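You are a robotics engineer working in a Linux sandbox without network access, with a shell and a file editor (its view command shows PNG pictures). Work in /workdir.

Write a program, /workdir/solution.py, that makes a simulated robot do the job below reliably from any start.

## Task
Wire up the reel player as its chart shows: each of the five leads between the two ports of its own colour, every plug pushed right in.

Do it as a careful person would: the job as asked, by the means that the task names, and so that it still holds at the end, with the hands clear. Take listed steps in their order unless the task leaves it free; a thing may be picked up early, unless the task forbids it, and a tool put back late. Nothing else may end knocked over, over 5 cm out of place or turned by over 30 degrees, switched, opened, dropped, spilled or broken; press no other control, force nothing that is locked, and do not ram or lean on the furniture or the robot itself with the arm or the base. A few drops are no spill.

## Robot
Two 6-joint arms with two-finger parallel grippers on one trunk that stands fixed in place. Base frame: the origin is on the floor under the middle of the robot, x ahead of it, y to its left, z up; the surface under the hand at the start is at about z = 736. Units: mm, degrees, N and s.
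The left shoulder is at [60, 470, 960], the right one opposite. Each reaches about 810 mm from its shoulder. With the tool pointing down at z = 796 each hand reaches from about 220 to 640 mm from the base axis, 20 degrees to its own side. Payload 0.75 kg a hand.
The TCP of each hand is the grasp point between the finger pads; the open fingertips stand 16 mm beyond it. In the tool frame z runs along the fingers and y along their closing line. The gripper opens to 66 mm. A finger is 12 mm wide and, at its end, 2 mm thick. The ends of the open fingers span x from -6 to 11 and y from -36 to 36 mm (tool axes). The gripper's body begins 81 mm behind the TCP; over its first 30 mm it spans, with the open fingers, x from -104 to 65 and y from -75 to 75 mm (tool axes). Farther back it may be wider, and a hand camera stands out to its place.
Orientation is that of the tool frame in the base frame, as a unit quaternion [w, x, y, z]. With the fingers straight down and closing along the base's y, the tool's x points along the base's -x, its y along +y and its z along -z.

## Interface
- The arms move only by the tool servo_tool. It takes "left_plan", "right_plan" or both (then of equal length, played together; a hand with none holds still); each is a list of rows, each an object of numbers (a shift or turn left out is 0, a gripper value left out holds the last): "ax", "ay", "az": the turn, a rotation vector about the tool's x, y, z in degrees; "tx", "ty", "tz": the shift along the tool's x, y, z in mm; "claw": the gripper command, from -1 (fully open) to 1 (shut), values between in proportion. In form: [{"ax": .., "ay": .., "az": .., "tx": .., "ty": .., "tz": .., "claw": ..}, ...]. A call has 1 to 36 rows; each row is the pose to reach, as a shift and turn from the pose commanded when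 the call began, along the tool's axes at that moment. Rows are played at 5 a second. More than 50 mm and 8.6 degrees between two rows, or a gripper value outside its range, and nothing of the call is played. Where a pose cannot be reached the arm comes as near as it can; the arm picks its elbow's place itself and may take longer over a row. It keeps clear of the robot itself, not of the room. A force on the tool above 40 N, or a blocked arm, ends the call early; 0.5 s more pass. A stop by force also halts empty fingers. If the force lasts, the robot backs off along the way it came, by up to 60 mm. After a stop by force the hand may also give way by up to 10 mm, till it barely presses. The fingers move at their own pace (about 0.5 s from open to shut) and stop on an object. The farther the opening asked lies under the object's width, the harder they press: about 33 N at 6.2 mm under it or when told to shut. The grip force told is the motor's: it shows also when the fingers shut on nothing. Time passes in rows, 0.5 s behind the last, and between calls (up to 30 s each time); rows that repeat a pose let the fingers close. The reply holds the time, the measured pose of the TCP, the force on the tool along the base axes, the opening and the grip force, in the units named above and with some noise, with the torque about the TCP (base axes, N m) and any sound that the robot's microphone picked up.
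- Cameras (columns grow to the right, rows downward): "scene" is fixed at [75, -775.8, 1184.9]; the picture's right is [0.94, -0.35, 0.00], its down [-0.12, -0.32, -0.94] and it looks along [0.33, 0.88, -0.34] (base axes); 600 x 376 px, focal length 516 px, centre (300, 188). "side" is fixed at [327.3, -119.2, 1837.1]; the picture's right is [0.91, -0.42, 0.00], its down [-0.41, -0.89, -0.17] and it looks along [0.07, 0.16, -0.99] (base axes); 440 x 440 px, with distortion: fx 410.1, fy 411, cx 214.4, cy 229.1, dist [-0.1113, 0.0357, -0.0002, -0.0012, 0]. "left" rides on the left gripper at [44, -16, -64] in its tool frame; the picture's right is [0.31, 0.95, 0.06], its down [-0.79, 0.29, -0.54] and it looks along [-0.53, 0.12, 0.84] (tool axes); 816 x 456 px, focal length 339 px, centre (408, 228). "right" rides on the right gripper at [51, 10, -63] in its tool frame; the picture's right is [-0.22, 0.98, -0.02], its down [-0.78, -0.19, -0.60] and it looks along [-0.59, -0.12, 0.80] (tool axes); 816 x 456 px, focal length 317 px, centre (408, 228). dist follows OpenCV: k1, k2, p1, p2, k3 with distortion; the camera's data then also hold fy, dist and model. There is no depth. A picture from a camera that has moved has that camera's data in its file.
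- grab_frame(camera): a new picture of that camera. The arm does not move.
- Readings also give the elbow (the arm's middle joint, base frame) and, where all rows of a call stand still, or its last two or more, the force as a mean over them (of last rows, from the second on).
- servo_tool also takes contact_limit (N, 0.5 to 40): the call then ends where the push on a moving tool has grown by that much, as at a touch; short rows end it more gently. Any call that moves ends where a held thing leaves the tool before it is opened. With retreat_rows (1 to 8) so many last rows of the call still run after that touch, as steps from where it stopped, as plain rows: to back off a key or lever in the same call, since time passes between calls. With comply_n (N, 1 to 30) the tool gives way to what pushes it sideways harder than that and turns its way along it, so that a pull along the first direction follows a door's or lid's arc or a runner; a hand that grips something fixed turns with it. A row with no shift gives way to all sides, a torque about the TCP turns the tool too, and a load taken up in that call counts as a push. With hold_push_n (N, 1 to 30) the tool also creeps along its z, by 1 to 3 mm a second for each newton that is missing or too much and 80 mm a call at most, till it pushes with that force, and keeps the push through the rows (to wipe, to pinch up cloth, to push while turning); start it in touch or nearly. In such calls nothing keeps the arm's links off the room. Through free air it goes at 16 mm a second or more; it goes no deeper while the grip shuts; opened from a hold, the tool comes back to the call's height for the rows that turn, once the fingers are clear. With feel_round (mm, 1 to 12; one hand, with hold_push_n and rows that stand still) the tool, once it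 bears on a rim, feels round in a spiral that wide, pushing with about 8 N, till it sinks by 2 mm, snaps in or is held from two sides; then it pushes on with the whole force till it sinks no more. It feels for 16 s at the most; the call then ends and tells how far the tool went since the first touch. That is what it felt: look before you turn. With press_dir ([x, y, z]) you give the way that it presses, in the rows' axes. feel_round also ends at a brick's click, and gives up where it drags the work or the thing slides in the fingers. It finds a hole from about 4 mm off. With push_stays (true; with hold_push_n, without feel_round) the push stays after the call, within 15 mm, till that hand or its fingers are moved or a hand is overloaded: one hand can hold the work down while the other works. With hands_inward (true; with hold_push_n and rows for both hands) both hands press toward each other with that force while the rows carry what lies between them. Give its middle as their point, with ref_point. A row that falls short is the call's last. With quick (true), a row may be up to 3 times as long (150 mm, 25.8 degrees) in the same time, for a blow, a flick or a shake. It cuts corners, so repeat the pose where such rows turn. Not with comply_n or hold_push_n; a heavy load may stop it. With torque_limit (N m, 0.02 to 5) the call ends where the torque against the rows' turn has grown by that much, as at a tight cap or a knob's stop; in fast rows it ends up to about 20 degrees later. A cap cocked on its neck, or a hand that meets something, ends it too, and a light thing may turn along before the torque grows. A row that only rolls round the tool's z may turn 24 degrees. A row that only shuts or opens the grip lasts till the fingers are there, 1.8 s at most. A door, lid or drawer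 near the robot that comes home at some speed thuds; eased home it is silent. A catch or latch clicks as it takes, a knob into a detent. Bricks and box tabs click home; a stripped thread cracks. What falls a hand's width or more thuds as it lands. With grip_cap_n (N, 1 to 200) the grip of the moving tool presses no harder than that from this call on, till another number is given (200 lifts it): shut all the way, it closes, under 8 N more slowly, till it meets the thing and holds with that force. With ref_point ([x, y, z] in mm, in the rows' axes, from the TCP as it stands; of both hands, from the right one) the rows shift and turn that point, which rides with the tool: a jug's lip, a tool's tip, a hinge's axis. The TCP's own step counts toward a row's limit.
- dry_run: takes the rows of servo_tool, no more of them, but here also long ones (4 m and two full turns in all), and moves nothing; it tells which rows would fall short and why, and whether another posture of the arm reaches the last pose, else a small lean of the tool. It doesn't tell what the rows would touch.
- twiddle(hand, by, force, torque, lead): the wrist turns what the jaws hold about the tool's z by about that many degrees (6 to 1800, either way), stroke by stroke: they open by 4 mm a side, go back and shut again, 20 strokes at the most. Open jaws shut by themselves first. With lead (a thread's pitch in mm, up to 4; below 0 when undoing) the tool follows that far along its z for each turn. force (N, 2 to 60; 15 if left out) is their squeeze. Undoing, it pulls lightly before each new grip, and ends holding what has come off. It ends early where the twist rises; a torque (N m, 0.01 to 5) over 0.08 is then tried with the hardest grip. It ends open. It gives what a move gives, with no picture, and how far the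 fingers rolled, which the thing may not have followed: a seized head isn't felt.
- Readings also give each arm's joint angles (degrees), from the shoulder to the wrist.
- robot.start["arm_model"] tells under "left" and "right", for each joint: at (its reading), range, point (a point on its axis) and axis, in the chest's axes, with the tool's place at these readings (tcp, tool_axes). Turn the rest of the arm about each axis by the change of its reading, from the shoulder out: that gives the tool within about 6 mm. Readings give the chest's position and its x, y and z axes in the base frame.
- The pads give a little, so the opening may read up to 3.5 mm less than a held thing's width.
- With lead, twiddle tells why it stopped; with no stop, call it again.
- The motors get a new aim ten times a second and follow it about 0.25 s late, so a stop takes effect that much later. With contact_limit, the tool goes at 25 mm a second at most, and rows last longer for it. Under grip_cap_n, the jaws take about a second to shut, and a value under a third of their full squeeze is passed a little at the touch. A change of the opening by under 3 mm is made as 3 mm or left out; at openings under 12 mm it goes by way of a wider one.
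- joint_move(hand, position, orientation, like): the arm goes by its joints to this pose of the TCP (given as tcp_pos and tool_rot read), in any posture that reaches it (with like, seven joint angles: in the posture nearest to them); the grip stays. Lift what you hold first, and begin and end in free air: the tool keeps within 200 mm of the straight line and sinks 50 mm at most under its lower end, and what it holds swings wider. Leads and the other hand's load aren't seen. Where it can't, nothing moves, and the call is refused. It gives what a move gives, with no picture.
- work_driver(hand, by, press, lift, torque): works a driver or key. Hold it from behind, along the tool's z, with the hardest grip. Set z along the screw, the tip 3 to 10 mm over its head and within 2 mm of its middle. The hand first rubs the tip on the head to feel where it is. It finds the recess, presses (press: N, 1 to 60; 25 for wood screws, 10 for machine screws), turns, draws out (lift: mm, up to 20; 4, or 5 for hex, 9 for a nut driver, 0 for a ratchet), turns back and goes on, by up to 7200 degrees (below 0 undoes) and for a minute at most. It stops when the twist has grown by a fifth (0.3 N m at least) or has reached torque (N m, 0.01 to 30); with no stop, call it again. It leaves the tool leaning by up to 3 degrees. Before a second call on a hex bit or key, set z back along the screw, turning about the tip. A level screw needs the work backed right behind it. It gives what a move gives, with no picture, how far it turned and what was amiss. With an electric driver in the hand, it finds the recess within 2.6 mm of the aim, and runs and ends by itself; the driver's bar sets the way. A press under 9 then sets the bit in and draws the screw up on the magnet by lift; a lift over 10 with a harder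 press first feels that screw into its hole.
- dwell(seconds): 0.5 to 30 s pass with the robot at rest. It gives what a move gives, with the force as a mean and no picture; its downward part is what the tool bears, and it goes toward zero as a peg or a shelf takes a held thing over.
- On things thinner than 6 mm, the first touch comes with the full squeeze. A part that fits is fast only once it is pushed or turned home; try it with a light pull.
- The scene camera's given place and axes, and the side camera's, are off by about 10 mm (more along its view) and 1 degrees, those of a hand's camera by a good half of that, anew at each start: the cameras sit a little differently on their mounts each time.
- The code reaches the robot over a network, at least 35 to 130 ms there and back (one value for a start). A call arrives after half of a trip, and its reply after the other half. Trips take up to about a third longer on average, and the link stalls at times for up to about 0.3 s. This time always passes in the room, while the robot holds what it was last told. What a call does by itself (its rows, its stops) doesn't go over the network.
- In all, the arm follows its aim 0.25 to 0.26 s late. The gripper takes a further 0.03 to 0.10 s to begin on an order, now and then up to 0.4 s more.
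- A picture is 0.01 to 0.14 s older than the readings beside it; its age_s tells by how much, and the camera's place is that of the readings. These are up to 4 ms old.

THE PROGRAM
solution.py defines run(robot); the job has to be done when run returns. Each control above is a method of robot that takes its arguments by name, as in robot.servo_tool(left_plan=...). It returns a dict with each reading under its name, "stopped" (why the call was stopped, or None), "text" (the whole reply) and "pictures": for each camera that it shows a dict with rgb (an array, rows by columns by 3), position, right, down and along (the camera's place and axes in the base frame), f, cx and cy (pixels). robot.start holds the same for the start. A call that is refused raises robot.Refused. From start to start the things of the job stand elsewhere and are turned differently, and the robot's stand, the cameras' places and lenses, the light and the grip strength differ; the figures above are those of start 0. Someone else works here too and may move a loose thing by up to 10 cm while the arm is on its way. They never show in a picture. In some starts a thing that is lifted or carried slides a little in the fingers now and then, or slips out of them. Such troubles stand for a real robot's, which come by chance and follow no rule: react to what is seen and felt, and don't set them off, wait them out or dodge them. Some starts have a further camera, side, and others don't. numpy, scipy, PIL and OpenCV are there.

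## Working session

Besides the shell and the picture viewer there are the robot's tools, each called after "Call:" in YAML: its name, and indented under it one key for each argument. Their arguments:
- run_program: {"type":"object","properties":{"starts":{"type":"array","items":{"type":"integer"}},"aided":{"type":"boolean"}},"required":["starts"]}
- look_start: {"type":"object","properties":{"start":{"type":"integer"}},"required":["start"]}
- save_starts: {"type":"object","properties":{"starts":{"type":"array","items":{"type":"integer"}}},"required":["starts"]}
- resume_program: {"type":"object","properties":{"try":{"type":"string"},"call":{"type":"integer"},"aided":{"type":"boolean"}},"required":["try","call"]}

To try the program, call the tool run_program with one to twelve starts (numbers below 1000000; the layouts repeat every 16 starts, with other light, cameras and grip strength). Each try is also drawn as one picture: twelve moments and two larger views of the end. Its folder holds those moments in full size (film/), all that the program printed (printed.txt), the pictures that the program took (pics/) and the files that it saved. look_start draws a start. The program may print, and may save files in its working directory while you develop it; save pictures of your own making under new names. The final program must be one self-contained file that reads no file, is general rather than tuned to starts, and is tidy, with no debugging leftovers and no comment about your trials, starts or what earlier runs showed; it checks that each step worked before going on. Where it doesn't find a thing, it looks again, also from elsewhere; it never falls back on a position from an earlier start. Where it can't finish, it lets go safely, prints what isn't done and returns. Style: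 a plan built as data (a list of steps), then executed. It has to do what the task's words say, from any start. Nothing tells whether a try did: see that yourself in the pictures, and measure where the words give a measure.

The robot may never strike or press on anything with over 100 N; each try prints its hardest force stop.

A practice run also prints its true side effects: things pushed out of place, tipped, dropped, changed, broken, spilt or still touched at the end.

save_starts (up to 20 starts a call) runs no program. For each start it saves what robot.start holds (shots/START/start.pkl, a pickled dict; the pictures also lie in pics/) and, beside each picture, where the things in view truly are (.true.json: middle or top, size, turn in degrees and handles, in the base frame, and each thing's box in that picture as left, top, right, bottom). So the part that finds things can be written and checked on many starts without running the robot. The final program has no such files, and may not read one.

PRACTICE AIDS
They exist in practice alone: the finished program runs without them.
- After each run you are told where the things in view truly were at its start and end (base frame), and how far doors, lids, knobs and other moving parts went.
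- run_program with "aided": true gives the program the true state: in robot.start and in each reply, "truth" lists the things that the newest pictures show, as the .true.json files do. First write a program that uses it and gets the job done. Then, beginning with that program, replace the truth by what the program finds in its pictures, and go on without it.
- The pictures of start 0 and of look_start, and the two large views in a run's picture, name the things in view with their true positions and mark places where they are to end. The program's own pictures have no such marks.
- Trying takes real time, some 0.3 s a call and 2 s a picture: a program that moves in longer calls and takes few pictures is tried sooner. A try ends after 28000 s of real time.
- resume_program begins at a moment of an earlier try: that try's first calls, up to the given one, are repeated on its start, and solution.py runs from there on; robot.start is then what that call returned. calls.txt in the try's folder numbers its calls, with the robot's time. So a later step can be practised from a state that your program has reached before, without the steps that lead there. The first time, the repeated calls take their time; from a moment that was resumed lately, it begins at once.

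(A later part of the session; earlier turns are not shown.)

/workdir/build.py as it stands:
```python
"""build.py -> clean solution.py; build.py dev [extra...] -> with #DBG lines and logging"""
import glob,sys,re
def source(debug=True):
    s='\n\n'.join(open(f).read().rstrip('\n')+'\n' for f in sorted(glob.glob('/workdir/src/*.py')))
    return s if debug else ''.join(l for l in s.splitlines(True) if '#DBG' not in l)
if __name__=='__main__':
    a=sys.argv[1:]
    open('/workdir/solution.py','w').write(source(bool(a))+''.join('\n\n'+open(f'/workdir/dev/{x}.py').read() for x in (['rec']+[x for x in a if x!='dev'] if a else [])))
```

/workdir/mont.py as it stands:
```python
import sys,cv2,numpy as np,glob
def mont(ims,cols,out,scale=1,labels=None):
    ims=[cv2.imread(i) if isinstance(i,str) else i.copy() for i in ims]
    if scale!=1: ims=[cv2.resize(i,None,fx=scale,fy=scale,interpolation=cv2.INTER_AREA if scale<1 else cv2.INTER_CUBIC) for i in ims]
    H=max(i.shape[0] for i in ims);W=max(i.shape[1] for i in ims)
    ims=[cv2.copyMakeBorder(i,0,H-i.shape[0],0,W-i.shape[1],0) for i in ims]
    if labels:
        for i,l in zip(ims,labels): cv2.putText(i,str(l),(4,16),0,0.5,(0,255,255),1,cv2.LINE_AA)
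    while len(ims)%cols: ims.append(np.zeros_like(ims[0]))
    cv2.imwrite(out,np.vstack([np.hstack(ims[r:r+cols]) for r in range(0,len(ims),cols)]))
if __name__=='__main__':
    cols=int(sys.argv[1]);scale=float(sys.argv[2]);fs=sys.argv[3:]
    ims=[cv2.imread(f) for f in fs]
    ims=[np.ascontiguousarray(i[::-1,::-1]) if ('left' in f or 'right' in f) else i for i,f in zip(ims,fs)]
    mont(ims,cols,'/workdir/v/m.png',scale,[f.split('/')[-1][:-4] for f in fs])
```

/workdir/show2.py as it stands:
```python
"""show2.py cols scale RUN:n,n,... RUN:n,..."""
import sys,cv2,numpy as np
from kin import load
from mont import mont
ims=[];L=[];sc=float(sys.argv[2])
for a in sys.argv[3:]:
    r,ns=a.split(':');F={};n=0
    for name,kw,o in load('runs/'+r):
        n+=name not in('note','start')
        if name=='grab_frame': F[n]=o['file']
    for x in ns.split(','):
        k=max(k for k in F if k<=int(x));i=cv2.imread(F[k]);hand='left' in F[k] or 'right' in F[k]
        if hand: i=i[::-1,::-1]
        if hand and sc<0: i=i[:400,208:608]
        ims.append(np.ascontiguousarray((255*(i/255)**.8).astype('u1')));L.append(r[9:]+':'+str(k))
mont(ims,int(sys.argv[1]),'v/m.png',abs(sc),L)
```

```bash
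cd /workdir && cat src/60_handling* src/55_bench*
```

```text
# ---------------------------------------------------------------- handling a plug

CRUISE = 105.0  # height of the fingertips over the table on the way,
CARRY = 66.0  # and with a plug between them
LEAST_EASE = -7.0  # of the arm, in a pose that it only passes through
BODY_GRIPS, CABLE_GRIP = (-13, -17, -21), 0  # places along a plug, and along a frame that lies in its cable
LEANS, MOST_LEAN = (0, 18), 25.0  # of the hand, about the plug's axis
TIPPING_LEANS = range(-44, 45, 4)
BLOCKED, TAUT = 7.0, 17.0  # a hand that falls short by more has met something, or is held back by a lead
ENTERED = 2.5  # a tip this deep is past the lead-in of the port
RIM_PUSH, LEAD_IN_PUSH, PUSHES = 12.0, 20.0, (22.0, 27.0, 33.0)
POKES = ((0, 0), (0, 0), (0, -1.5), (0, 1.5), (1.5, 0), (-1.5, 0), (0, -3), (0, 3))


def upright(frame):
    """A plug's frame without its roll, and without a pitch that is only slight."""
    yaw, pitch, _ = angles(frame)
    return pose(frame[:3, 3], yaw, pitch * (abs(pitch) > 13))


@dataclass
class Grip:
    """One way to hold a plug: with which hand, at what pitch of the fingers, and where along the plug."""
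    hand: "Hand"
    kind: PlugKind
    pitch: float
    along: float
    lean: float  # at its port, the hand may be rolled about a round plug

    @property
    def opening(self):
        return (11.0 if self.along == CABLE_GRIP else self.kind.width) + 2 * FINGER_ROOM

    def tool(self, frame=pose(), lean=0.0, up=0.0):
        """The tool's pose with the fingertips level with the underside of a plug in this frame, or so far up."""
        if 8 < abs(tipped := self.kind.tipped(frame)) < ON_EDGE:
            lean = np.clip(tipped, -MOST_LEAN, MOST_LEAN)
            up += FINGER_ROOM * abs(np.sin(np.radians(lean)))
        height = up + FINGER_HALF_WIDTH * abs(np.sin(np.radians(self.pitch))) - self.kind.height / 2
        place = upright(frame @ pose((self.along, 0, 0))) @ pose(roll=lean)
        return place @ tool_pose((0, 0, height), pitch=self.pitch) @ pose(-FINGERTIP)

    def comfort(self, *frames, port=None):
        """The least comfort of the hand, with the plug lying in any of these frames or sticking in this port."""
        tools = [self.tool(frame) for frame in frames] + ([self.tool(port.frame, self.lean)] if port else [])
        return min(self.hand.comfort(tool, self.opening, port) for tool in tools)

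    def merit(self, *frames, port=None):
        """Best is a roomy, upright grip near the plug's front, in which the arm pushes well at the port."""
        comfort, strain = self.comfort(*frames, port=port), 0
        if port and comfort > -50:
            strain = self.hand.arm.strain(self.tool(port.frame, self.lean), port.frame[:3, 0])
        oddness = abs(self.pitch - 33) / 4 + abs(self.along + 13) / 2 + abs(self.lean) / 5
        return min(comfort, 3 * comfort - 8, 15) - strain - oddness


class Hand:
    """An arm at work on the bench."""

    def __init__(self, arm, bench):
        self.arm, self.bench = arm, bench
        self.grip = None
        self.held = None  # the plug in the tool's frame
        self.push = self.span = 0.0

    def clearance(self, tool, opening, but=None):
        return self.bench.clearance(carry(tool, hand_points(self.arm, opening)), but)

    def comfort(self, tool, opening, but=None):
        """Below zero, the pose is out of reach or too close to a device or a plug."""
        return min(self.arm.ease(tool), 4 * (self.clearance(tool, opening, but) - 1))

    def no_lower_than(self, tool, height):
        """The pose raised till the fingertips are so high, and drawn toward the shoulder if the arm is too short."""
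        above = raised(tool, max(0, self.bench.table + height - carry(tool, FINGERTIP)[2]))
        inward = unit((self.arm.chain.points[0] - above[:3, 3]) * [1, 1, 0])
        nearer = (pose(way * inward) @ above for way in range(0, 60, 3))
        return next((choice for choice in nearer if self.arm.ease(choice) > LEAST_EASE), above)

    def rise(self, height=CRUISE):
        above = self.no_lower_than(self.arm.tool, height)
        if above[2, 3] > self.arm.tool[2, 3] + 8:
            try:
                self.arm.move(above)
            except OutOfReach:
                self.arm.travel(self.no_lower_than(tool_pose(above[:3, 3], pitch=25), height))

    def go(self, tool):
        """Takes the empty hand there; on a long way it keeps above everything."""
        if distance(self.arm.tool, tool) > 90 or np.linalg.norm(unscrew(between(self.arm.tool, tool))[3:]) > 0.6:
            self.rise()
            if distance(self.no_lower_than(tool, CRUISE), tool) > 8:
                self.arm.travel(self.no_lower_than(tool, CRUISE), FULL_OPENING)
        self.arm.travel(tool, FULL_OPENING)

    def stand(self, frame, pitch, height, side=0):
        """A pose that shows the frame's origin just short of the fingertips, as near to the one asked for as may be."""
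        changes = itertools.product((0, 20, 40), range(-40, 41, 5), (0, -20, 20, -45, 45, -90, 90))
        for lift, lean, yaw in sorted(changes, key=lambda change: np.abs(change).sum()):
            back = (height + lift) * np.tan(np.radians(min(pitch + lean + 8, 42)))
            tool = tool_pose((-back, side, height + lift), pitch=pitch + lean) @ pose(-FINGERTIP)
            tool = level(frame) @ pose(yaw=yaw) @ tool
            if pitch + lean <= 55 and self.arm.ease(tool) > 0 and self.clearance(tool, FULL_OPENING) > 7:
                return tool
        raise Setback("there is no place to look from")

    def look_at(self, frame, pitch, height, side=0):
        self.go(self.stand(frame, pitch, height, side))
        return self.arm.look()

    def look_at_port(self, port, pitch):
        """Near pictures of a port, and its sightings in them; a plug that sticks in it hides it."""
        views = [self.look_at(port.frame @ pose((-8, 0, 0)), pitch, 28, side) for side in (16, -16)]
        sightings = [seen for view in views for seen in sight_ports(view)]
        return views, [seen for seen in sightings if distance(pose(seen.place), port.frame) < 15]

    def measure_port(self, port, pitch):
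        """The port's frame as this hand sees it when it is turned as for plugging."""
        _, sightings = self.look_at_port(port, pitch)
        frame = refined_frame(port, sightings, self.bench.scale) if sightings else port.frame
        dbg(' port', len(sightings), within(port.frame, frame[:3, 3])) #DBG
        return frame

    def measure_plug(self, kind, frame, pitch):
        """A loose plug's frame, seen from close by from above and from both sides; None if it isn't there."""
        views, pitch = [], np.clip(pitch + angles(upright(frame))[1], -20, 50)
        for lean, height, side in ((min(pitch, 10), 64, 0), (pitch, 52, 20), (pitch, 52, -20)):
            views.append(self.look_at(frame @ kind.middle, lean, height, side))
            match = kind.fit(views, frame, (3, 3, 2, 12, 5, 5))
            dbg(' plug', six(between(frame, match.frame)), '%.2f %.2f' % (match.support, match.visible)) #DBG
            if match.support > 0.45:
                frame = face_up(match.frame)
        dbg(' lies', six(between(self.bench.row, frame))) #DBG
        REC.note(plug=(kind.colour, frame)) #DBG
        return frame if match.support > 0.52 else None

    def part_cables(self, grip, frame, side):
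        """Slips the shut fingers in from one side to just over a plug, so that they open with no cable between them."""
        height = np.ptp(carry(between(upright(frame), frame), grip.kind.parts[0])[:, 2]) / 2 + grip.kind.height / 2
        sides = [grip.tool(upright(frame) @ pose((0, 10 * way, 0)), up=height + 8) for way in (side, -side)]
        beside = max(sides, key=lambda tool: self.arm.ease(tool) > LEAST_EASE)
        self.rise()
        self.arm.set_fingers(0)
        self.arm.travel(self.no_lower_than(beside, CRUISE - 20))
        self.arm.move(beside, pace=8)
        self.arm.move(grip.tool(frame, up=height + 3.3), pace=2.5)
        self.arm.set_fingers(grip.opening)

    def take(self, grip, frame, lean=0.0):
        """Lowers the open fingers over a plug and shuts them."""
        arm, kind, goal = self.arm, grip.kind, grip.tool(frame, lean)
        self.grip, self.push = grip, 0.0
        arm.move(goal, pace=2.5)
        if 2.5 < arm.miss < BLOCKED:
            arm.trim += arm.goal - arm.joints
            arm.move(goal)
        match = kind.fit([arm.look()], frame, (1.0, 1.0, 0.5, 10, 2, 2))
        dbg(' astride', carry(arm.tool, FINGERTIP) - carry(goal, FINGERTIP), arm.force.round(), six(between(frame, match.frame)), '%.2f' % match.support) #DBG
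        frame = match.frame if match.support > 0.6 else frame
        if arm.miss > BLOCKED:
            raise Setback("something keeps the fingers from the plug")
        if arm.miss > 2:
            self.relax()
        arm.set_fingers(0)
        lying = grip.tool() @ between(arm.tool, frame)
        _, pitch, roll = angles(lying)
        for span, square in () if kind.round else ((kind.width, 0), (kind.height, np.copysign(89, roll))):
            roll = square if abs(arm.opening + 0.7 - span) < 0.7 else roll
        self.held = between(grip.tool(), pose(lying[:3, 3] * [1, 0, 1], 0, pitch, roll))
        dbg(' shut', arm.opening, '%.1f' % (arm.opening - kind.width), six(grip.tool() @ self.held)) #DBG
        if not self.holds_something():
            raise Setback("the fingers shut on nothing")

    def holds_something(self):
        """A cable sinks into the pads too far to show in the opening."""
        return self.held is not None and (self.arm.opening > 1.5 or self.grip.along == CABLE_GRIP)

    def lift(self):
        """Lifts the held plug, after drawing it back from under cables and from under the plugs in the ports."""
        drawn = level(self.arm.tool @ self.held) @ pose((-18, 0, 0))
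        ends = carry(between(self.bench.row, drawn), [(self.grip.kind.tip, 0, 0), (-40, 0, 0)])
        back = np.clip(ends[:, 0].max() + 50, 0, 130)
        self.arm.trim = np.zeros(6)
        self.arm.move(raised(self.arm.tool, 8), pace=4)
        self.arm.move(pose(self.bench.row[:3, :3] @ [-back, 0, 6] - 18 * drawn[:3, 0]) @ self.arm.tool, pace=7)
        self.rise(CARRY)

    def tow(self, tool):
        """Takes the held lead there in stages, so as to notice if it draws tight."""
        path = self.arm.way_to(tool, pace=10)
        for first in range(0, len(path), 4):
            self.arm.follow(path[first:first + 4])
            dbg('    miss %.0f' % self.arm.miss, self.arm.force.round()) if self.arm.miss > 6 else None #DBG
            if self.arm.miss > TAUT:
                self.arm.follow(path[first::-1])
                raise Setback("the lead is caught")

    def carry_over(self, tool):
        self.tow(self.no_lower_than(tool, CARRY))

    def drag(self, grip, start, end):
        """Takes hold of a cable, draws it over the table and lays it down."""
        self.rise()
        self.arm.travel(self.no_lower_than(grip.tool(start), CRUISE - 20), grip.opening)
        self.arm.move(grip.tool(start, up=15), pace=8)
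        self.take(grip, start)
        with contextlib.suppress(Setback):
            self.arm.trim = np.zeros(6)
            self.arm.move(raised(self.arm.tool, 10), pace=4)
            self.tow(grip.tool(end, up=14))
        self.put_down()

    def measure_hold(self):
        """Sees how the plug sits in the fingers now, and tells whether they hold it alone."""
        kind, view = self.grip.kind, self.arm.look()
        if not self.holds_something():
            raise Setback("the plug has slipped out")
        near = kind.fit([view], self.held, (1.0, 0.3, 0.8, 12 if kind.round else 2, 3, 0.7), held=True)
        far = kind.fit([view], self.held, (5, 0.3, 3, 12, 10, 0.7), held=True)
        match = far if far.support > max(near.support + 0.06, 0.6) and far.visible > 0.5 else near
        if match.support > 0.45:
            self.held = match.frame
        dbg(' held', six(self.grip.tool() @ match.frame), '%.2f %.2f' % (near.support, far.support), 'COVERED' * int(kind.covered(view, self.held))) #DBG
        REC.note(held=(kind.colour, self.held)) #DBG
        width = np.ptp(carry(self.held, kind.parts[0])[:, 1])
        return abs(self.arm.opening + 1.0 - width) < 2.7 and not kind.covered(view, self.held)

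    def check_hold(self, socket):
        if self.comfort(self.holding(socket), self.arm.opening) < -4:
            raise Setback("the plug sits badly in the fingers")

    def holding(self, frame):
        """The tool's pose that brings the held plug into this frame, or a round one into its line."""
        roll = self.grip.lean + angles(self.grip.tool() @ self.held)[2] if self.grip.kind.round else 0
        return frame @ pose(roll=roll) @ np.linalg.inv(self.held)

    def tip(self, socket):
        """Where the end of the held plug is in the port's frame."""
        return within(socket, carry(self.arm.tool @ self.held, (self.grip.kind.tip, 0, 0)))

    def bring_tip(self, socket, depth, across, pace=2.5, push=0.0):
        goal, self.push = self.holding(socket @ pose((depth - self.grip.kind.tip, *across))), push
        self.arm.move(goal, pace=pace, force=self.arm.bearable(push * socket[:3, 0]))
        if depth > -4: dbg('   ', push, self.tip(socket), angles(between(socket, self.arm.tool @ self.held))[:2], (self.arm.force @ socket[:3, :3]).round().astype(int), 'click' * self.arm.clicked) #DBG
        return self.tip(socket)[0]

    def strays(self, socket, across, limit=3.0):
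        return np.linalg.norm(self.tip(socket)[1:] - across) > limit

    def slid_off(self):
        return self.arm.opening < self.span - 3

    def enter(self, socket, across):
        """Sets the tip into the port's mouth, and pushes till it has slid down the lead-in."""
        self.bring_tip(socket, -11, across, pace=5)
        self.measure_hold()
        self.check_hold(socket)
        for depth in (-8, -6, -4.5, -3):
            self.bring_tip(socket, depth, across)
            if not self.strays(socket, across, 1.8):
                break
            dbg('    trim', self.tip(socket)) #DBG
            if self.arm.miss > TAUT:
                raise Setback("the lead is caught")
            self.arm.trim += 0.7 * (self.arm.goal - self.arm.joints)
        depth = self.bring_tip(socket, 1.0, across, pace=1.5)
        while (depth < ENTERED and self.push < (RIM_PUSH if depth < 1 else LEAD_IN_PUSH)
               and not self.strays(socket, across)):
            depth = self.bring_tip(socket, depth + 1.5, across, push=self.push + 2)
        if depth < ENTERED:
            self.bring_tip(socket, depth, self.tip(socket)[1:])

    def press(self, socket, most):
        """Pushes along the port's axis, harder where the plug sticks, till it has clicked and goes no deeper."""
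        depth, *across = self.tip(socket)
        push, home = max(self.push, 5), False
        while push <= most + 6 * self.arm.clicked and not home:
            clicked, before = self.arm.clicked, depth
            depth = self.bring_tip(socket, depth + 2, across, push=push)
            push += 3 if depth < before + 0.8 or self.arm.clicked else 1
            home = clicked and depth < before + 0.5
            if depth > self.grip.kind.tip + 4 or self.strays(socket, across) or self.slid_off():
                break
        dbg(' PRESS', self.grip.kind.colour, self.arm.name, self.grip.pitch, 'push', self.push, self.tip(socket) - [self.grip.kind.tip, 0, 0], self.arm.clicked) #DBG
        self.bring_tip(socket, depth + 0.5, across)

    def loosen(self):
        """Opens the fingers for a moment, so that a plug that has jammed in its port can right itself."""
        self.relax()
        self.arm.set_fingers(self.grip.kind.width + 4)
        self.arm.set_fingers(0)
        self.push = 10.0

    def insert(self, socket, pushes):
        """Puts the held plug into the port, with at most these pushes one after the other; tells whether it clicked."""
        self.arm.clicked, pushes, pokes = False, list(pushes), list(POKES)
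        self.span = min(self.arm.opening, self.grip.kind.width - 1)
        while not self.slid_off() and (self.tip(socket)[0] < ENTERED or pushes and not self.arm.clicked):
            with contextlib.suppress(Stopped):
                if self.tip(socket)[0] >= ENTERED:
                    self.press(socket, pushes.pop(0))
                    if pushes and not self.arm.clicked and self.tip(socket)[0] > 2 * ENTERED:
                        self.loosen()
                elif pokes:
                    self.arm.clicked = False
                    self.enter(socket, pokes.pop(0))
                else:
                    raise Setback("the plug does not go into the port")
            self.push = min(self.push, 14.0)
        return self.arm.clicked

    def relax(self):
        """Takes all push off the hand where it is."""
        self.arm.heading, self.arm.trim = np.zeros((2, 6))
        self.arm.follow([self.arm.joints] * 2)

    def let_go(self):
        """Opens the fingers a little and lifts them clear."""
        arm, grip = self.arm, self.grip
        self.relax()
        arm.set_fingers(grip.opening)
        self.held = self.grip = None
        arm.move(arm.tool @ between(grip.tool(), grip.tool(pose((-4, 0, 0)), up=26)), pace=6)

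    def spot_below(self):
        spot = level(self.arm.tool @ np.linalg.inv(self.grip.tool()))
        return raised(spot, self.bench.table + self.grip.kind.height / 2 - spot[2, 3])

    def put_down(self):
        """Lays the held plug on the table under it, a flat one as flat as the hand can lean."""
        grip, points = self.grip, hand_points(self.arm, self.grip.opening)
        goals = [grip.tool(self.spot_below())]
        for goal in (grip.tool(self.spot_below(), lean) for lean in TIPPING_LEANS):
            over_table = carry(goal, points[points[:, 2] < -30])[:, 2].min() - self.bench.table
            if over_table > 12 and all(self.comfort(raised(goal, up), grip.opening) > 2 for up in (0, 30)):
                goals.append(goal)
        goal = min(goals, key=lambda goal: abs(grip.kind.tipped(goal @ self.held)))
        lowest = carry(goal, np.vstack([points, carry(self.held, grip.kind.parts[0])]))[:, 2].min()
        for up, pace in ((10, 8), (0.5, 3)):
            self.arm.move(raised(goal, max(0, self.bench.table - lowest) + up), pace=pace)
        self.let_go()
        self.rise()
# ---------------------------------------------------------------- the bench

DEVICE_HEIGHT, DEVICE_DEPTH, END_DEVICE_HALF_WIDTH = 74.0, 110.0, 38.0
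FINGERTIP = np.array([FINGER_MIDDLE, 0, FINGER_END])
FINGER_SECTIONS = np.array([(-81, 22, 4, 40), (-30, 20, 4, 22), (16, 5, 0, 2)])  # z, half width, inner and outer y
FINGER_ROOM = 7.0  # between a plug and each open finger


def hand_points(arm, opening):
    """Points on the fingers, the camera and the near end of the gripper's body, in the tool frame."""
    depths = np.linspace(-81, 16, 30)
    half, inner, outer = (np.interp(depths, FINGER_SECTIONS[:, 0], sizes) for sizes in FINGER_SECTIONS.T[1:])
    finger = np.array([lattice(np.linspace(-x, x, 5), np.linspace(near, far, 4), [z])
                       for x, near, far, z in zip(half, inner, outer, depths)]) + [FINGER_MIDDLE, opening / 2, 0]
    camera = arm.mount[:3, 3] + lattice(*[np.linspace(-12, 12, 4)] * 3)
    body = lattice(np.linspace(-104, 65, 18), np.linspace(-75, 75, 16), [-81])
    return np.vstack([part.reshape(-1, 3) for part in (finger, finger * [1, -1, 1], camera, body)])


class Bench:
    """The table with the row of devices. The row's frame lies on the table, in the line of their fronts."""

    def __init__(self, ports):
        places = np.array([port.frame[:3, 3] for port in ports])
        self.ports = ports
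        self.scale = np.sort(np.linalg.norm(np.diff(places, axis=0), axis=1))[:4].mean() / PORT_PITCH
        self.row = raised(pose(places.mean(axis=0), angles(ports[0].frame)[0]), -PORT_HEIGHT * self.scale)
        self.table = self.row[2, 3]
        self.left, self.right = within(self.row, places[[0, -1]])[:, 1]
        self.kinds = {colour: PlugKind(colour, self.scale) for colour in COLOURS}

    def mate(self, port):
        return next(other for other in self.ports if other.colour == port.colour and other is not port)

    def blocks(self, but):
        """Opposite corners, in the row's frame, of the devices and of the plugs that stick out of them."""
        end = END_DEVICE_HALF_WIDTH * self.scale
        yield (0, self.right - end, -50), (DEVICE_DEPTH, self.left + end, DEVICE_HEIGHT * self.scale)
        for port in self.ports:
            if port.taken and port is not but:
                for part in self.kinds[port.colour].parts[:3]:
                    corners = within(self.row, carry(port.frame, part))
                    yield corners.min(axis=0) - [0, 0, 100], corners.max(axis=0)

    def clearance(self, points, but=None):
        """How far the points keep from the devices, and from the plugs in all ports but one."""
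        points = within(self.row, points)
        return min(np.maximum(low - points, points - high).max(axis=-1).min() for low, high in self.blocks(but))

    def may_lie_at(self, frame):
        place = carry(frame, BODY)
        x, y, _ = within(self.row, place)
        return x < 45 and self.right - 190 < y < self.left + 130 and self.clearance([place + [0, 0, 55]]) > 0

    def loose_plugs(self, view, colour, known=()):
        """The plugs of this colour that the picture shows lying on the table."""
        def sight_line(frame):
            return unit(within(view.camera, carry(frame, BODY)))

        ray = view.tool[:3, :3] @ [-0.3, 0, 1]
        centre = view.camera[:3, 3] + ray * (self.table - view.camera[2, 3]) / ray[2]
        seated = [sight_line(port.frame) for port in self.ports if port.taken and port.colour == colour]
        return [match for match in spot_plugs(view, self.kinds[colour], self.table, centre, 210, known)
                if self.may_lie_at(match.frame)
                and all(np.linalg.norm(sight_line(match.frame) - line) > 0.06 for line in seated)]

    def shadow(self, port, frame):
        """From 0 to 1: how much the cable out of this port hangs over a plug that lies in this frame."""
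        x, y, _ = within(port.frame, carry(frame, BODY))
        return np.exp(-(y / 30) ** 2) * np.clip((x + 190) / 120, 0, 1)

    def buries(self, port, frame):
        """Whether a plug in this port would keep the fingers from one that lies in this frame."""
        x, y, _ = within(port.frame, carry(frame, BODY))
        return x > -75 and abs(y) < 42

    def haul(self, plug, hold):
        """The shift of a hold on a cable that draws its plug into the open."""
        pull = 55 * unit(hold[:3, 0] + unit((hold[:3, 3] - plug[:3, 3]) * [1, 1, 0]))
        nearest = within(self.row, np.array([plug[:3, 3], hold[:3, 3]]) + pull)[:, 0].max()
        return pull - np.clip(nearest + 75, 0, 110) * self.row[:3, 0]

    def is_open(self, frame):
        x, y, _ = within(self.row, frame[:3, 3])
        return -300 < x < -60 and self.right - 70 < y < self.left + 30

    def free_spots(self, views, colour, near):
        """Frames in which to lay a plug down, facing the row: first those clear of other leads and near a place."""
        places = lattice(np.arange(-220, -40), np.arange(self.right - 40, self.left + 40), [2.0])
        places = carry(self.row, places[:, :, 0])
        clutter = np.full(places.shape[:2], 0.3)
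        for view in views:
            rgb, shown = plan_view(view, places)
            leads = np.any([lead_mask(rgb, other) > 0.6 for other in COLOURS if other != colour], axis=0)
            clutter[shown & ~leads] = 0
        clutter = ndimage.gaussian_filter(clutter, (16, 14))
        lying = pose((16, 0, self.kinds[colour].height / 2 - 2))
        some, rated = np.s_[40:-30:20, 30:-30:15], []
        for place, cluttered in zip(places[some].reshape(-1, 3), clutter[some].ravel()):
            spot = pose(place, angles(self.row)[0]) @ lying
            shade = sum(self.shadow(port, spot) for port in self.ports if port.taken)
            rated.append((30 * cluttered + shade + distance(spot, near) / 250, spot))
        return [spot for _, spot in sorted(rated, key=lambda pair: pair[0])]
```

```bash
cd /workdir && OPENBLAS_NUM_THREADS=1 python3 show2.py 3 0.6 030_start122:116,119,365,368,449,452,627,1206,1224,1254,1436,1515; ./lq 030_start122 1233 1740 | grep -v " held \| shut \|spot $" | cut -c1-170 | head -60
```

```text
[1233]  RELAY drag left 20 [-18.0 224.5] [-45.5 242.8 10.2 -43.8] [-102.5 277.2]
[1260]  spot (-38 241 141 | 0.58 0.90)
[1263]  spot (-38 241 141 | 0.58 0.90)
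[1266]  spot (-38 241 141 | 0.58 0.90)
[1269]  spot (-38 241 141 | 0.58 0.90)
[1272]  spot (-38 241 141 | 0.58 0.90)
[1275]  spot (-38 241 141 | 0.58 0.90)
[1279]  spot (-38 241 141 | 0.58 0.90)
[1282]  spot (-38 241 141 | 0.58 0.90)
[1285]  spot (-38 241 141 | 0.58 0.90)
[1288]  spot (-38 241 141 | 0.58 0.90)
[1291]  spot (-38 241 141 | 0.58 0.90)
[1294]  spot (-38 241 141 | 0.58 0.90)
[1297]  spot (-38 241 141 | 0.58 0.90)
[1300]  spot (-38 241 141 | 0.58 0.90)
[1303]  spot (-38 241 141 | 0.58 0.90)
[1306]  spot (-38 241 141 | 0.58 0.90)
[1309]  spot (-38 241 141 | 0.58 0.90)
[1313]  second 0.58 0.48 0.64 [-44.7 247.6 3.9 128.4 -28.5 1.8]
[1322] SETBACK neither the plug nor its cable can be reached
[1322] STEP 3 plug the yellow le
[1329] STEP 4 plug the blue lead
[1338] STEP 5 plug the green lea
[1344] STEP 6 plug the red lead 
[1350] STEP 7 plug the blue lead
[1356] STEP 8 plug the green lea
[1362] STEP 9 plug the red lead 
[1368] STEP 0 plug the white lea
[1377] STEP 1 plug the yellow le
[1385] STEP 2 plug the white lea
[1389]  spot (-37 241 139 | 0.57 0.72)
[1392]  second 0.57 0.55 0.59 [-34.7 240.8 0.6 128.6 -30.3 -2.7]
[1401] SETBACK neither the plug nor its cable can be reached
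[1401] STEP 2 plug the white lea
[1407]  spot (-37 241 137 | 0.59 0.77)
[1410]  second 0.59 0.55 0.59 [-34.8 241.2 0.8 130.7 -16.9 57.2]
[1419] SETBACK neither the plug nor its cable can be reached
[1419] STEP 2 plug the white lea
[1428]  spot (-37 241 134 | 0.64 0.85)
[1431]  second 0.64 0.52 0.60 [-44.7 247.8 3.2 129.8 -26.1 0.2]
[1440] SETBACK neither the plug nor its cable can be reached
[1440] STEP 3 plug the yellow le
[1447] STEP 4 plug the blue lead
[1456] STEP 5 plug the green lea
[1462] STEP 6 plug the red lead 
[1468] STEP 7 plug the blue lead
[1474] STEP 8 plug the green lea
[1480] STEP 9 plug the red lead 
[1486] STEP 0 plug the white lea
[1495] STEP 1 plug the yellow le
[1503] STEP 2 plug the white lea
[1510]  spot (-18 223 -46 | 0.84 0.65)
[1513]  second 0.84 0.79 0.80 [-17.6 222.4 4.4 -47.2 2.8 -57.1]
[1522]  RELAY drag left 20 [-18.2 222.7] [-48.0 253.9 3.1 -50.4] [-104.8 295.0]
[1542]  spot (-55 286 -30 | 0.84 1.00)
[1545]  second 0.84 0.84 0.84 [-54.8 286.1 5.2 -30.2 -0.1 5.5]
[1563]  lies [-54.9 286.2 5.1 -30.6 1.1 6.3]
[1563]  grip left 15 -13 -18 17 -17
[1584] SETBACK another lead came up with the plug
[1584] STEP 2 plug the white lea
```

View /workdir/v/m.png

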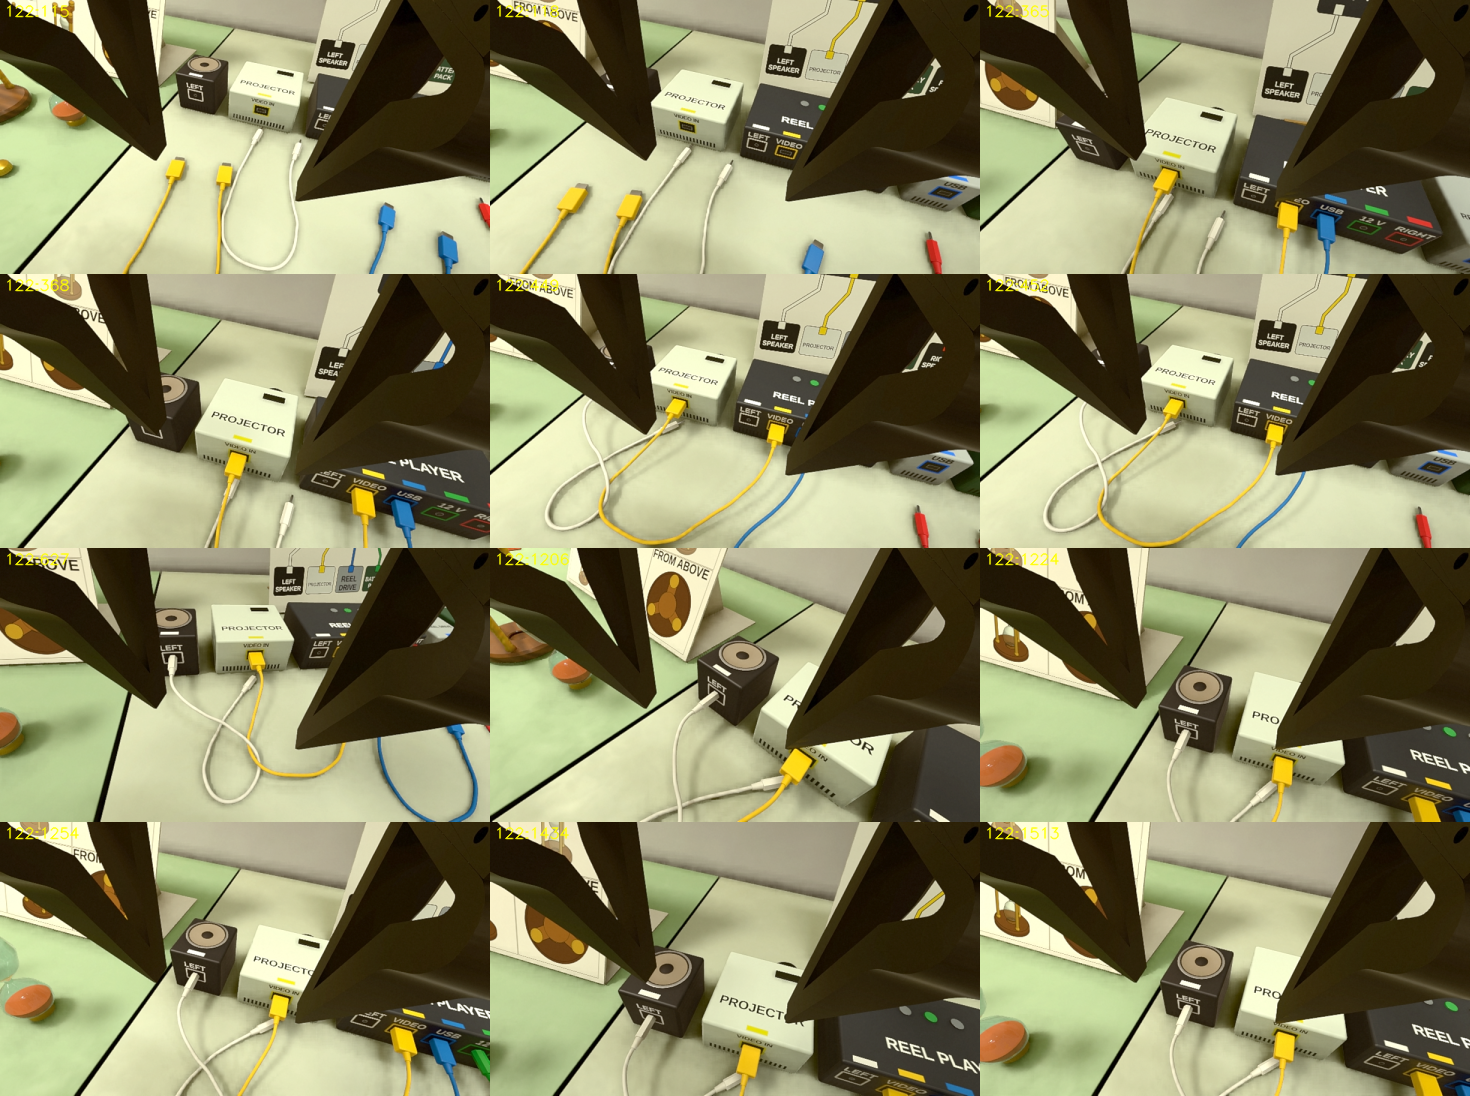

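```bash
cd /workdir && cat src/45_spotting* ; cat off.py; ls -t d*.py | head -5
```

```text
# ---------------------------------------------------------------- spotting loose plugs

BODY = np.array([-18.0, 0, 0])  # the middle of a plug's body and boot


def plan_view(view, places):
    """The colours that a picture shows at these places, with the table near 1, and where it shows them at all."""
    in_camera = within(view.camera, places)
    pixels = view.pixels(in_camera)
    shown = view.shows(pixels) & (in_camera[..., 2] > 20) & ~behind_fingers(view, within(view.tool, places), 0.5)
    rgb = sample(blurred(view.rgb, 0.7), pixels) / view.arm.tint
    return rgb / (np.percentile(rgb[shown], 65) + 1 if shown.any() else 1), shown


def has_colour(rgb, colour):
    hue, saturation = hue_and_saturation(rgb)
    if colour == "white":
        return (saturation < 0.3) & (rgb.max(axis=-1) > 0.3)
    return (hue_distance(hue, colour) < 24) & (saturation > 0.42) & (rgb.max(axis=-1) > 0.12)


def lead_mask(rgb, colour):
    """From 0 to 1: where a plan view of 1 mm shows a lead of this colour."""
    if colour != "white":
        return np.float32(has_colour(rgb, colour))
    pale = np.where(hue_and_saturation(rgb)[1] < 0.3, paleness(blurred(rgb, 0.7)), -0.1)
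    disc = cv2.getStructuringElement(cv2.MORPH_ELLIPSE, (21, 21))
    return np.tanh(cv2.morphologyEx(pale, cv2.MORPH_TOPHAT, disc) / 0.15) * has_colour(rgb, colour)


def likeness(kind, rgb, shown):
    """For each cell of a plan view of 1 mm: how much it looks like a plug's front, and the plug's yaw."""
    mask = blurred(lead_mask(rgb, kind.colour) * shown, 0.8)
    bright = blurred(np.log(rgb.max(axis=2) + 0.1), 0.8)
    cells = np.argwhere(ndimage.maximum_filter(ndimage.minimum_filter(mask, 5), 9) > 0.4)
    half, body, boot = kind.width / 2, np.linspace(3 - kind.length, -2, 4), [-kind.length - 7, -kind.length - 12]
    yaws, values = np.arange(0, 360, 8), []
    for yaw in yaws:
        def probe(image, along, across):
            steps = np.rint(np.array(list(itertools.product(along, across))) @ pose(yaw=-yaw)[:2, :2]).astype(int)
            return image[tuple(np.clip(cells[:, None] + steps, 0, np.array(shown.shape) - 1).T)].mean(axis=0)

        value = (0.7 * probe(mask, body, [2.5 - half, 0, half - 2.5]) + 0.3 * probe(mask, boot, [0])
                 - 0.6 * probe(mask, body, [-half - 4, half + 4]) - 0.4 * probe(mask, boot, [-7, 7])
                 - 0.5 * probe(mask, [7, 11], [-1, 1]))
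        if kind.colour == "white":
            pin = np.minimum(probe(bright, [8, 11], [-5, 5]), probe(bright, body, [0])) - probe(bright, [8, 11], [0])
            value *= 0.5 + 0.5 * np.tanh(pin / 0.2)
        values.append(value)
    score, heading = np.zeros((2, *shown.shape))
    score[tuple(cells.T)], heading[tuple(cells.T)] = np.max(values, axis=0), yaws[np.argmax(values, axis=0)]
    return score, heading


def filled(view, kind, frame):
    """The share of a plug's body that has the lead's colour in the picture."""
    points = carry(frame, list(itertools.product(np.linspace(2 - kind.length, -2, 12), (-3, 0, 3), [1])))
    pixels = view.pixels(within(view.camera, points))
    seen = ~behind_fingers(view, within(view.tool, points)) & ~other_lead(view, pixels, kind.colour)
    return np.sum(seen & has_colour(sample(view.rgb, pixels) / view.arm.tint / 150, kind.colour)) / max(seen.sum(), 12)


def distinct(matches):
    """The best of each heap of matches that lie on the same plug, the best first."""
    kept = []
    for match in sorted(matches, key=lambda match: -match.support * (2 + match.visible)):
        if all(np.linalg.norm(carry(match.frame, BODY) - carry(other.frame, BODY)) > 20 for other in kept):
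            kept.append(match)
    return kept


def without_other_leads(rgb, colour):
    """A plan view in which the leads of the other strong colours are painted over with what lies beside them."""
    alike = np.any([has_colour(rgb, other) for other in HUES if other != colour], axis=0)
    others = ndimage.binary_dilation(alike & (hue_and_saturation(rgb)[1] > 0.55))
    return rgb[tuple(ndimage.distance_transform_edt(others, return_distances=False, return_indices=True))]


def guess_plugs(view, kind, places):
    """Frames in which plugs may lie, by the plan view of these places."""
    rgb, shown = plan_view(view, places)
    score, yaws = likeness(kind, without_other_leads(rgb, kind.colour), shown)
    for _ in range(10 if kind.colour == "white" else 6):
        cell = np.unravel_index(score.argmax(), score.shape)
        if score[cell] > 0.35:
            yield pose(places[cell], yaws[cell])
        score[np.linalg.norm(places - places[cell], axis=2) < 10] = 0


def spot_plugs(view, kind, table, centre, reach, known):
    """The plugs of one kind that lie on the table within reach of the centre, or still lie in known frames."""
    grid = np.moveaxis(np.mgrid[-reach:reach, -reach:reach], 0, -1) + centre[:2]
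    matches = []
    for guess in [*known, *guess_plugs(view, kind, np.insert(grid, 2, table + kind.height / 2, axis=2))]:
        match = kind.fit([view], guess, (2.5, 1.5, 1.5, 8, 2, 4))
        fresh = all(distance(guess @ kind.middle, other.frame @ kind.middle) > 18 for other in matches)
        if fresh and match.visible > 0.2 and not kind.round and not kind.believes(match):
            tipped = [kind.fit([view], kind.rolled(guess, roll), (2.5, 2.5, 1.5, 8, 3, 15)) for roll in (-40, 40, 85)]
            match = max(match, *tipped, key=lambda rival: rival.support + 0.08 * (rival is match))
        if match.visible > 0.4 and match.support > 0.55 and filled(view, kind, match.frame) > 0.6:
            matches.append(match)
    return distinct(matches)


def raised_plug(views, kind, frame):
    """The plug that seems to lie in this frame in the first picture, where it truly is on that line of sight."""
    line = views[0].camera[:3, 3] - (frame @ kind.middle)[:3, 3]
    matches = [Match(pose(line * height / line[2]) @ frame) for height in range(0, 50, 5)]
    for kept, spread in ((10, (4, 3, 3, 25, 20, 15)), (4, (3, 2, 2, 25, 12, 10)), (2, (2, 1, 1, 12, 5, 5))):
        matches = [kind.fit(views, match.frame, spread) for match in matches[:kept]]
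        matches.sort(key=lambda match: -match.support)
    return matches[0]


class LeadMap:
    """Tells where several pictures agree that there is a lead of one of some colours, by places in the given frame."""

    def __init__(self, views, colours, frame):
        self.views, self.frame, self.images = views, frame, []
        for view in views:
            rgb = blurred(view.rgb, 0.7) / view.arm.tint
            masks = {colour: lead_mask(rgb / (np.percentile(rgb, 85) + 1), colour) for colour in COLOURS}
            wanted = np.max([masks[colour] for colour in colours], axis=0)
            self.images.append(blurred(wanted + np.max(list(masks.values()), axis=0) - 1, 1.0))

    def votes(self, places):
        """Each picture that shows such a lead at a place counts for it; each one that shows no lead, twice against."""
        points, votes = carry(self.frame, places), 0
        for view, image in zip(self.views, self.images):
            pixels = view.pixels(within(view.camera, points))
            vote = sample(image, pixels) * (view.shows(pixels) & ~behind_fingers(view, within(view.tool, points)))
            votes += np.minimum(vote, 2 * vote)
        return votes


def trace_cable(own, kind, plug):
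    """Points 5 mm apart along the cable of a plug, in the row's frame."""
    boots = SCATTER[:, :3] * [2, 6, 12] - [kind.length, 0, 0]
    ways = carry(plug, np.stack([boots, boots + 1.5 * SCATTER[:, 3:] - [5, 0, 0]], axis=1))
    scores = -0.3 * (SCATTER ** 2).sum(axis=1)
    for _ in range(24):
        ends, headings = ways[:, -1], unit(ways[:, -1] - ways[:, -2])
        astray = (ends[:, 0] > -8) | (ends[:, 2] < -2) | (ends[:, 2] > 70)
        astray |= np.linalg.norm((ends - (plug @ kind.middle)[:3, 3])[:, :2], axis=1) < 15
        astray |= np.any(np.linalg.norm((ways[:, :-4] - ends[:, None])[..., :2], axis=2) < 7, axis=1)
        scores += 3 * np.tanh(own.votes(ends) / 3) - 3 * astray - headings[:, 2] ** 2
        best = np.argsort(-scores)
        best = best[np.sort(np.unique(ends[best] // 2, axis=0, return_index=True)[1])[:100]].repeat(30)
        turns = SCATTER[:len(best), :3]
        onward = ends[best] + 5 * unit(headings[best] + 0.3 * turns)
        ways, scores = np.hstack([ways[best], onward[:, None]]), scores[best] - 0.12 * (turns ** 2).sum(axis=1)
    return ways[scores.argmax()]


def cable_holds(views, kind, plug, row):
    """Places where the cable of a plug can be taken. For each one: its frame, with x leading away from the plug,
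    the way along the cable to it, and the share of the fingers' room beside it that leads take up."""
    own, leads = LeadMap(views, [kind.colour], row), LeadMap(views, COLOURS, row)
    points = trace_cable(own, kind, between(row, plug))
    votes = own.votes(points)
    for k in range(2, len(points) - 2):
        x, y, z = unit(points[k + 2] - points[k - 2])
        if votes[k - 1:k + 2].mean() > 1.2 and np.sum(votes[:k] < 0) < 4 and abs(z) < 0.7:
            hold = pose(points[k], np.degrees(np.arctan2(y, x)))
            room = carry(hold, lattice(range(-6, 7, 2), np.r_[-15:-6, 7:16], range(-6, 21, 2)))
            yield row @ hold, 5 * k, np.mean(leads.votes(room).max(axis=2) > 0.7 * votes[k])
"""offline access: everything of src/ plus logs of tries"""
import build,sys,pickle,json,glob,time
open('/workdir/_lib.py','w').write(build.source())
import _lib
from _lib import *
from kin import load
from mont import mont
np.set_printoptions(precision=2,suppress=True,linewidth=200)
_lib.dbg=print
class Stub:
    def __init__(s,st): s.start=st
def views(d):
    L=load(d);r=Stub(L[1][1].get('start',L[0][2]));A={h:Arm(r,h) for h in('left','right')};V=[];n=0
    for name,kw,o in L:
        n+=name not in('note','start')
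        if 'left_tcp_pos' in o:
            for a in A.values(): a.read(o)
        if name=='grab_frame' and kw['camera'] in A:
            p=dict(o['pictures'][kw['camera']]);p['rgb']=cv2.imread(o['file'])[...,::-1].copy();V.append(View(A[kw['camera']],p));V[-1].truth=o.get('truth');V[-1].n=n
    return A,V
def bgr(v,g=.75): return np.ascontiguousarray((255*(v.rgb[...,::-1]/255)**g).astype('u1'))
def crop(v,px,size=120,z=3,c=None,col=(0,255,0)):
    c=np.round((px.min(0)+px.max(0))/2 if c is None else c)-size//2
    im=cv2.warpAffine(bgr(v),np.array([[z,0,-c[0]*z],[0,z,-c[1]*z]],float),(int(size*z),int(size*z)),flags=cv2.INTER_CUBIC)
    for p in px: cv2.circle(im,tuple(np.round((p-c)*z*16).astype(int).tolist()),8,col,-1,cv2.LINE_AA,4)
    return np.ascontiguousarray(im[::-1,::-1])
def cal(d):
    A,V=views(d);N={}
    for n,k,o in load(d):
        if n=='note' and 'cal' in k: N=k
    for a,(c,m,t) in zip(A.values(),N['cal']): a.correction,a.mount,a.tint,a.model=c,m,t,a.chain.corrected(c)
    return A,{v.n:v for v in V},N,{c:PlugKind(c,N['scale']) for c in COLOURS}
def overlay(v,K,F,size=130,z=3,held=False):
    T=F if held else between(v.tool,F);P=K.outline(v,T)[0];C=between(v.arm.mount,T)
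    return crop(v,v.pixels(carry(C,P)),size,z,c=v.pixels(carry(C,(-14,0,0))))
def job(d):
    A,V,N,K=cal(d);J=Job.__new__(Job);L=load(d);J.__init__(Stub(L[1][1].get('start',L[0][2])));J.arms=list(A.values());J.bench=Bench([Port(*p) for p in N['ports']]);J.hands=[Hand(a,J.bench) for a in J.arms]
    return J,V
def six(F): return np.r_[F[:3,3],angles(F)]
_lib.six=six
def brief(b,ms): return ' '.join('(%.0f %.0f %.0f | %.2f %.2f)'%(*six(between(b.row,m.frame))[[0,1,3]],m.support,m.visible) for m in ms)
_lib.brief=brief
d37.py
d36.py
d35.py
d31.py
d34.py
```

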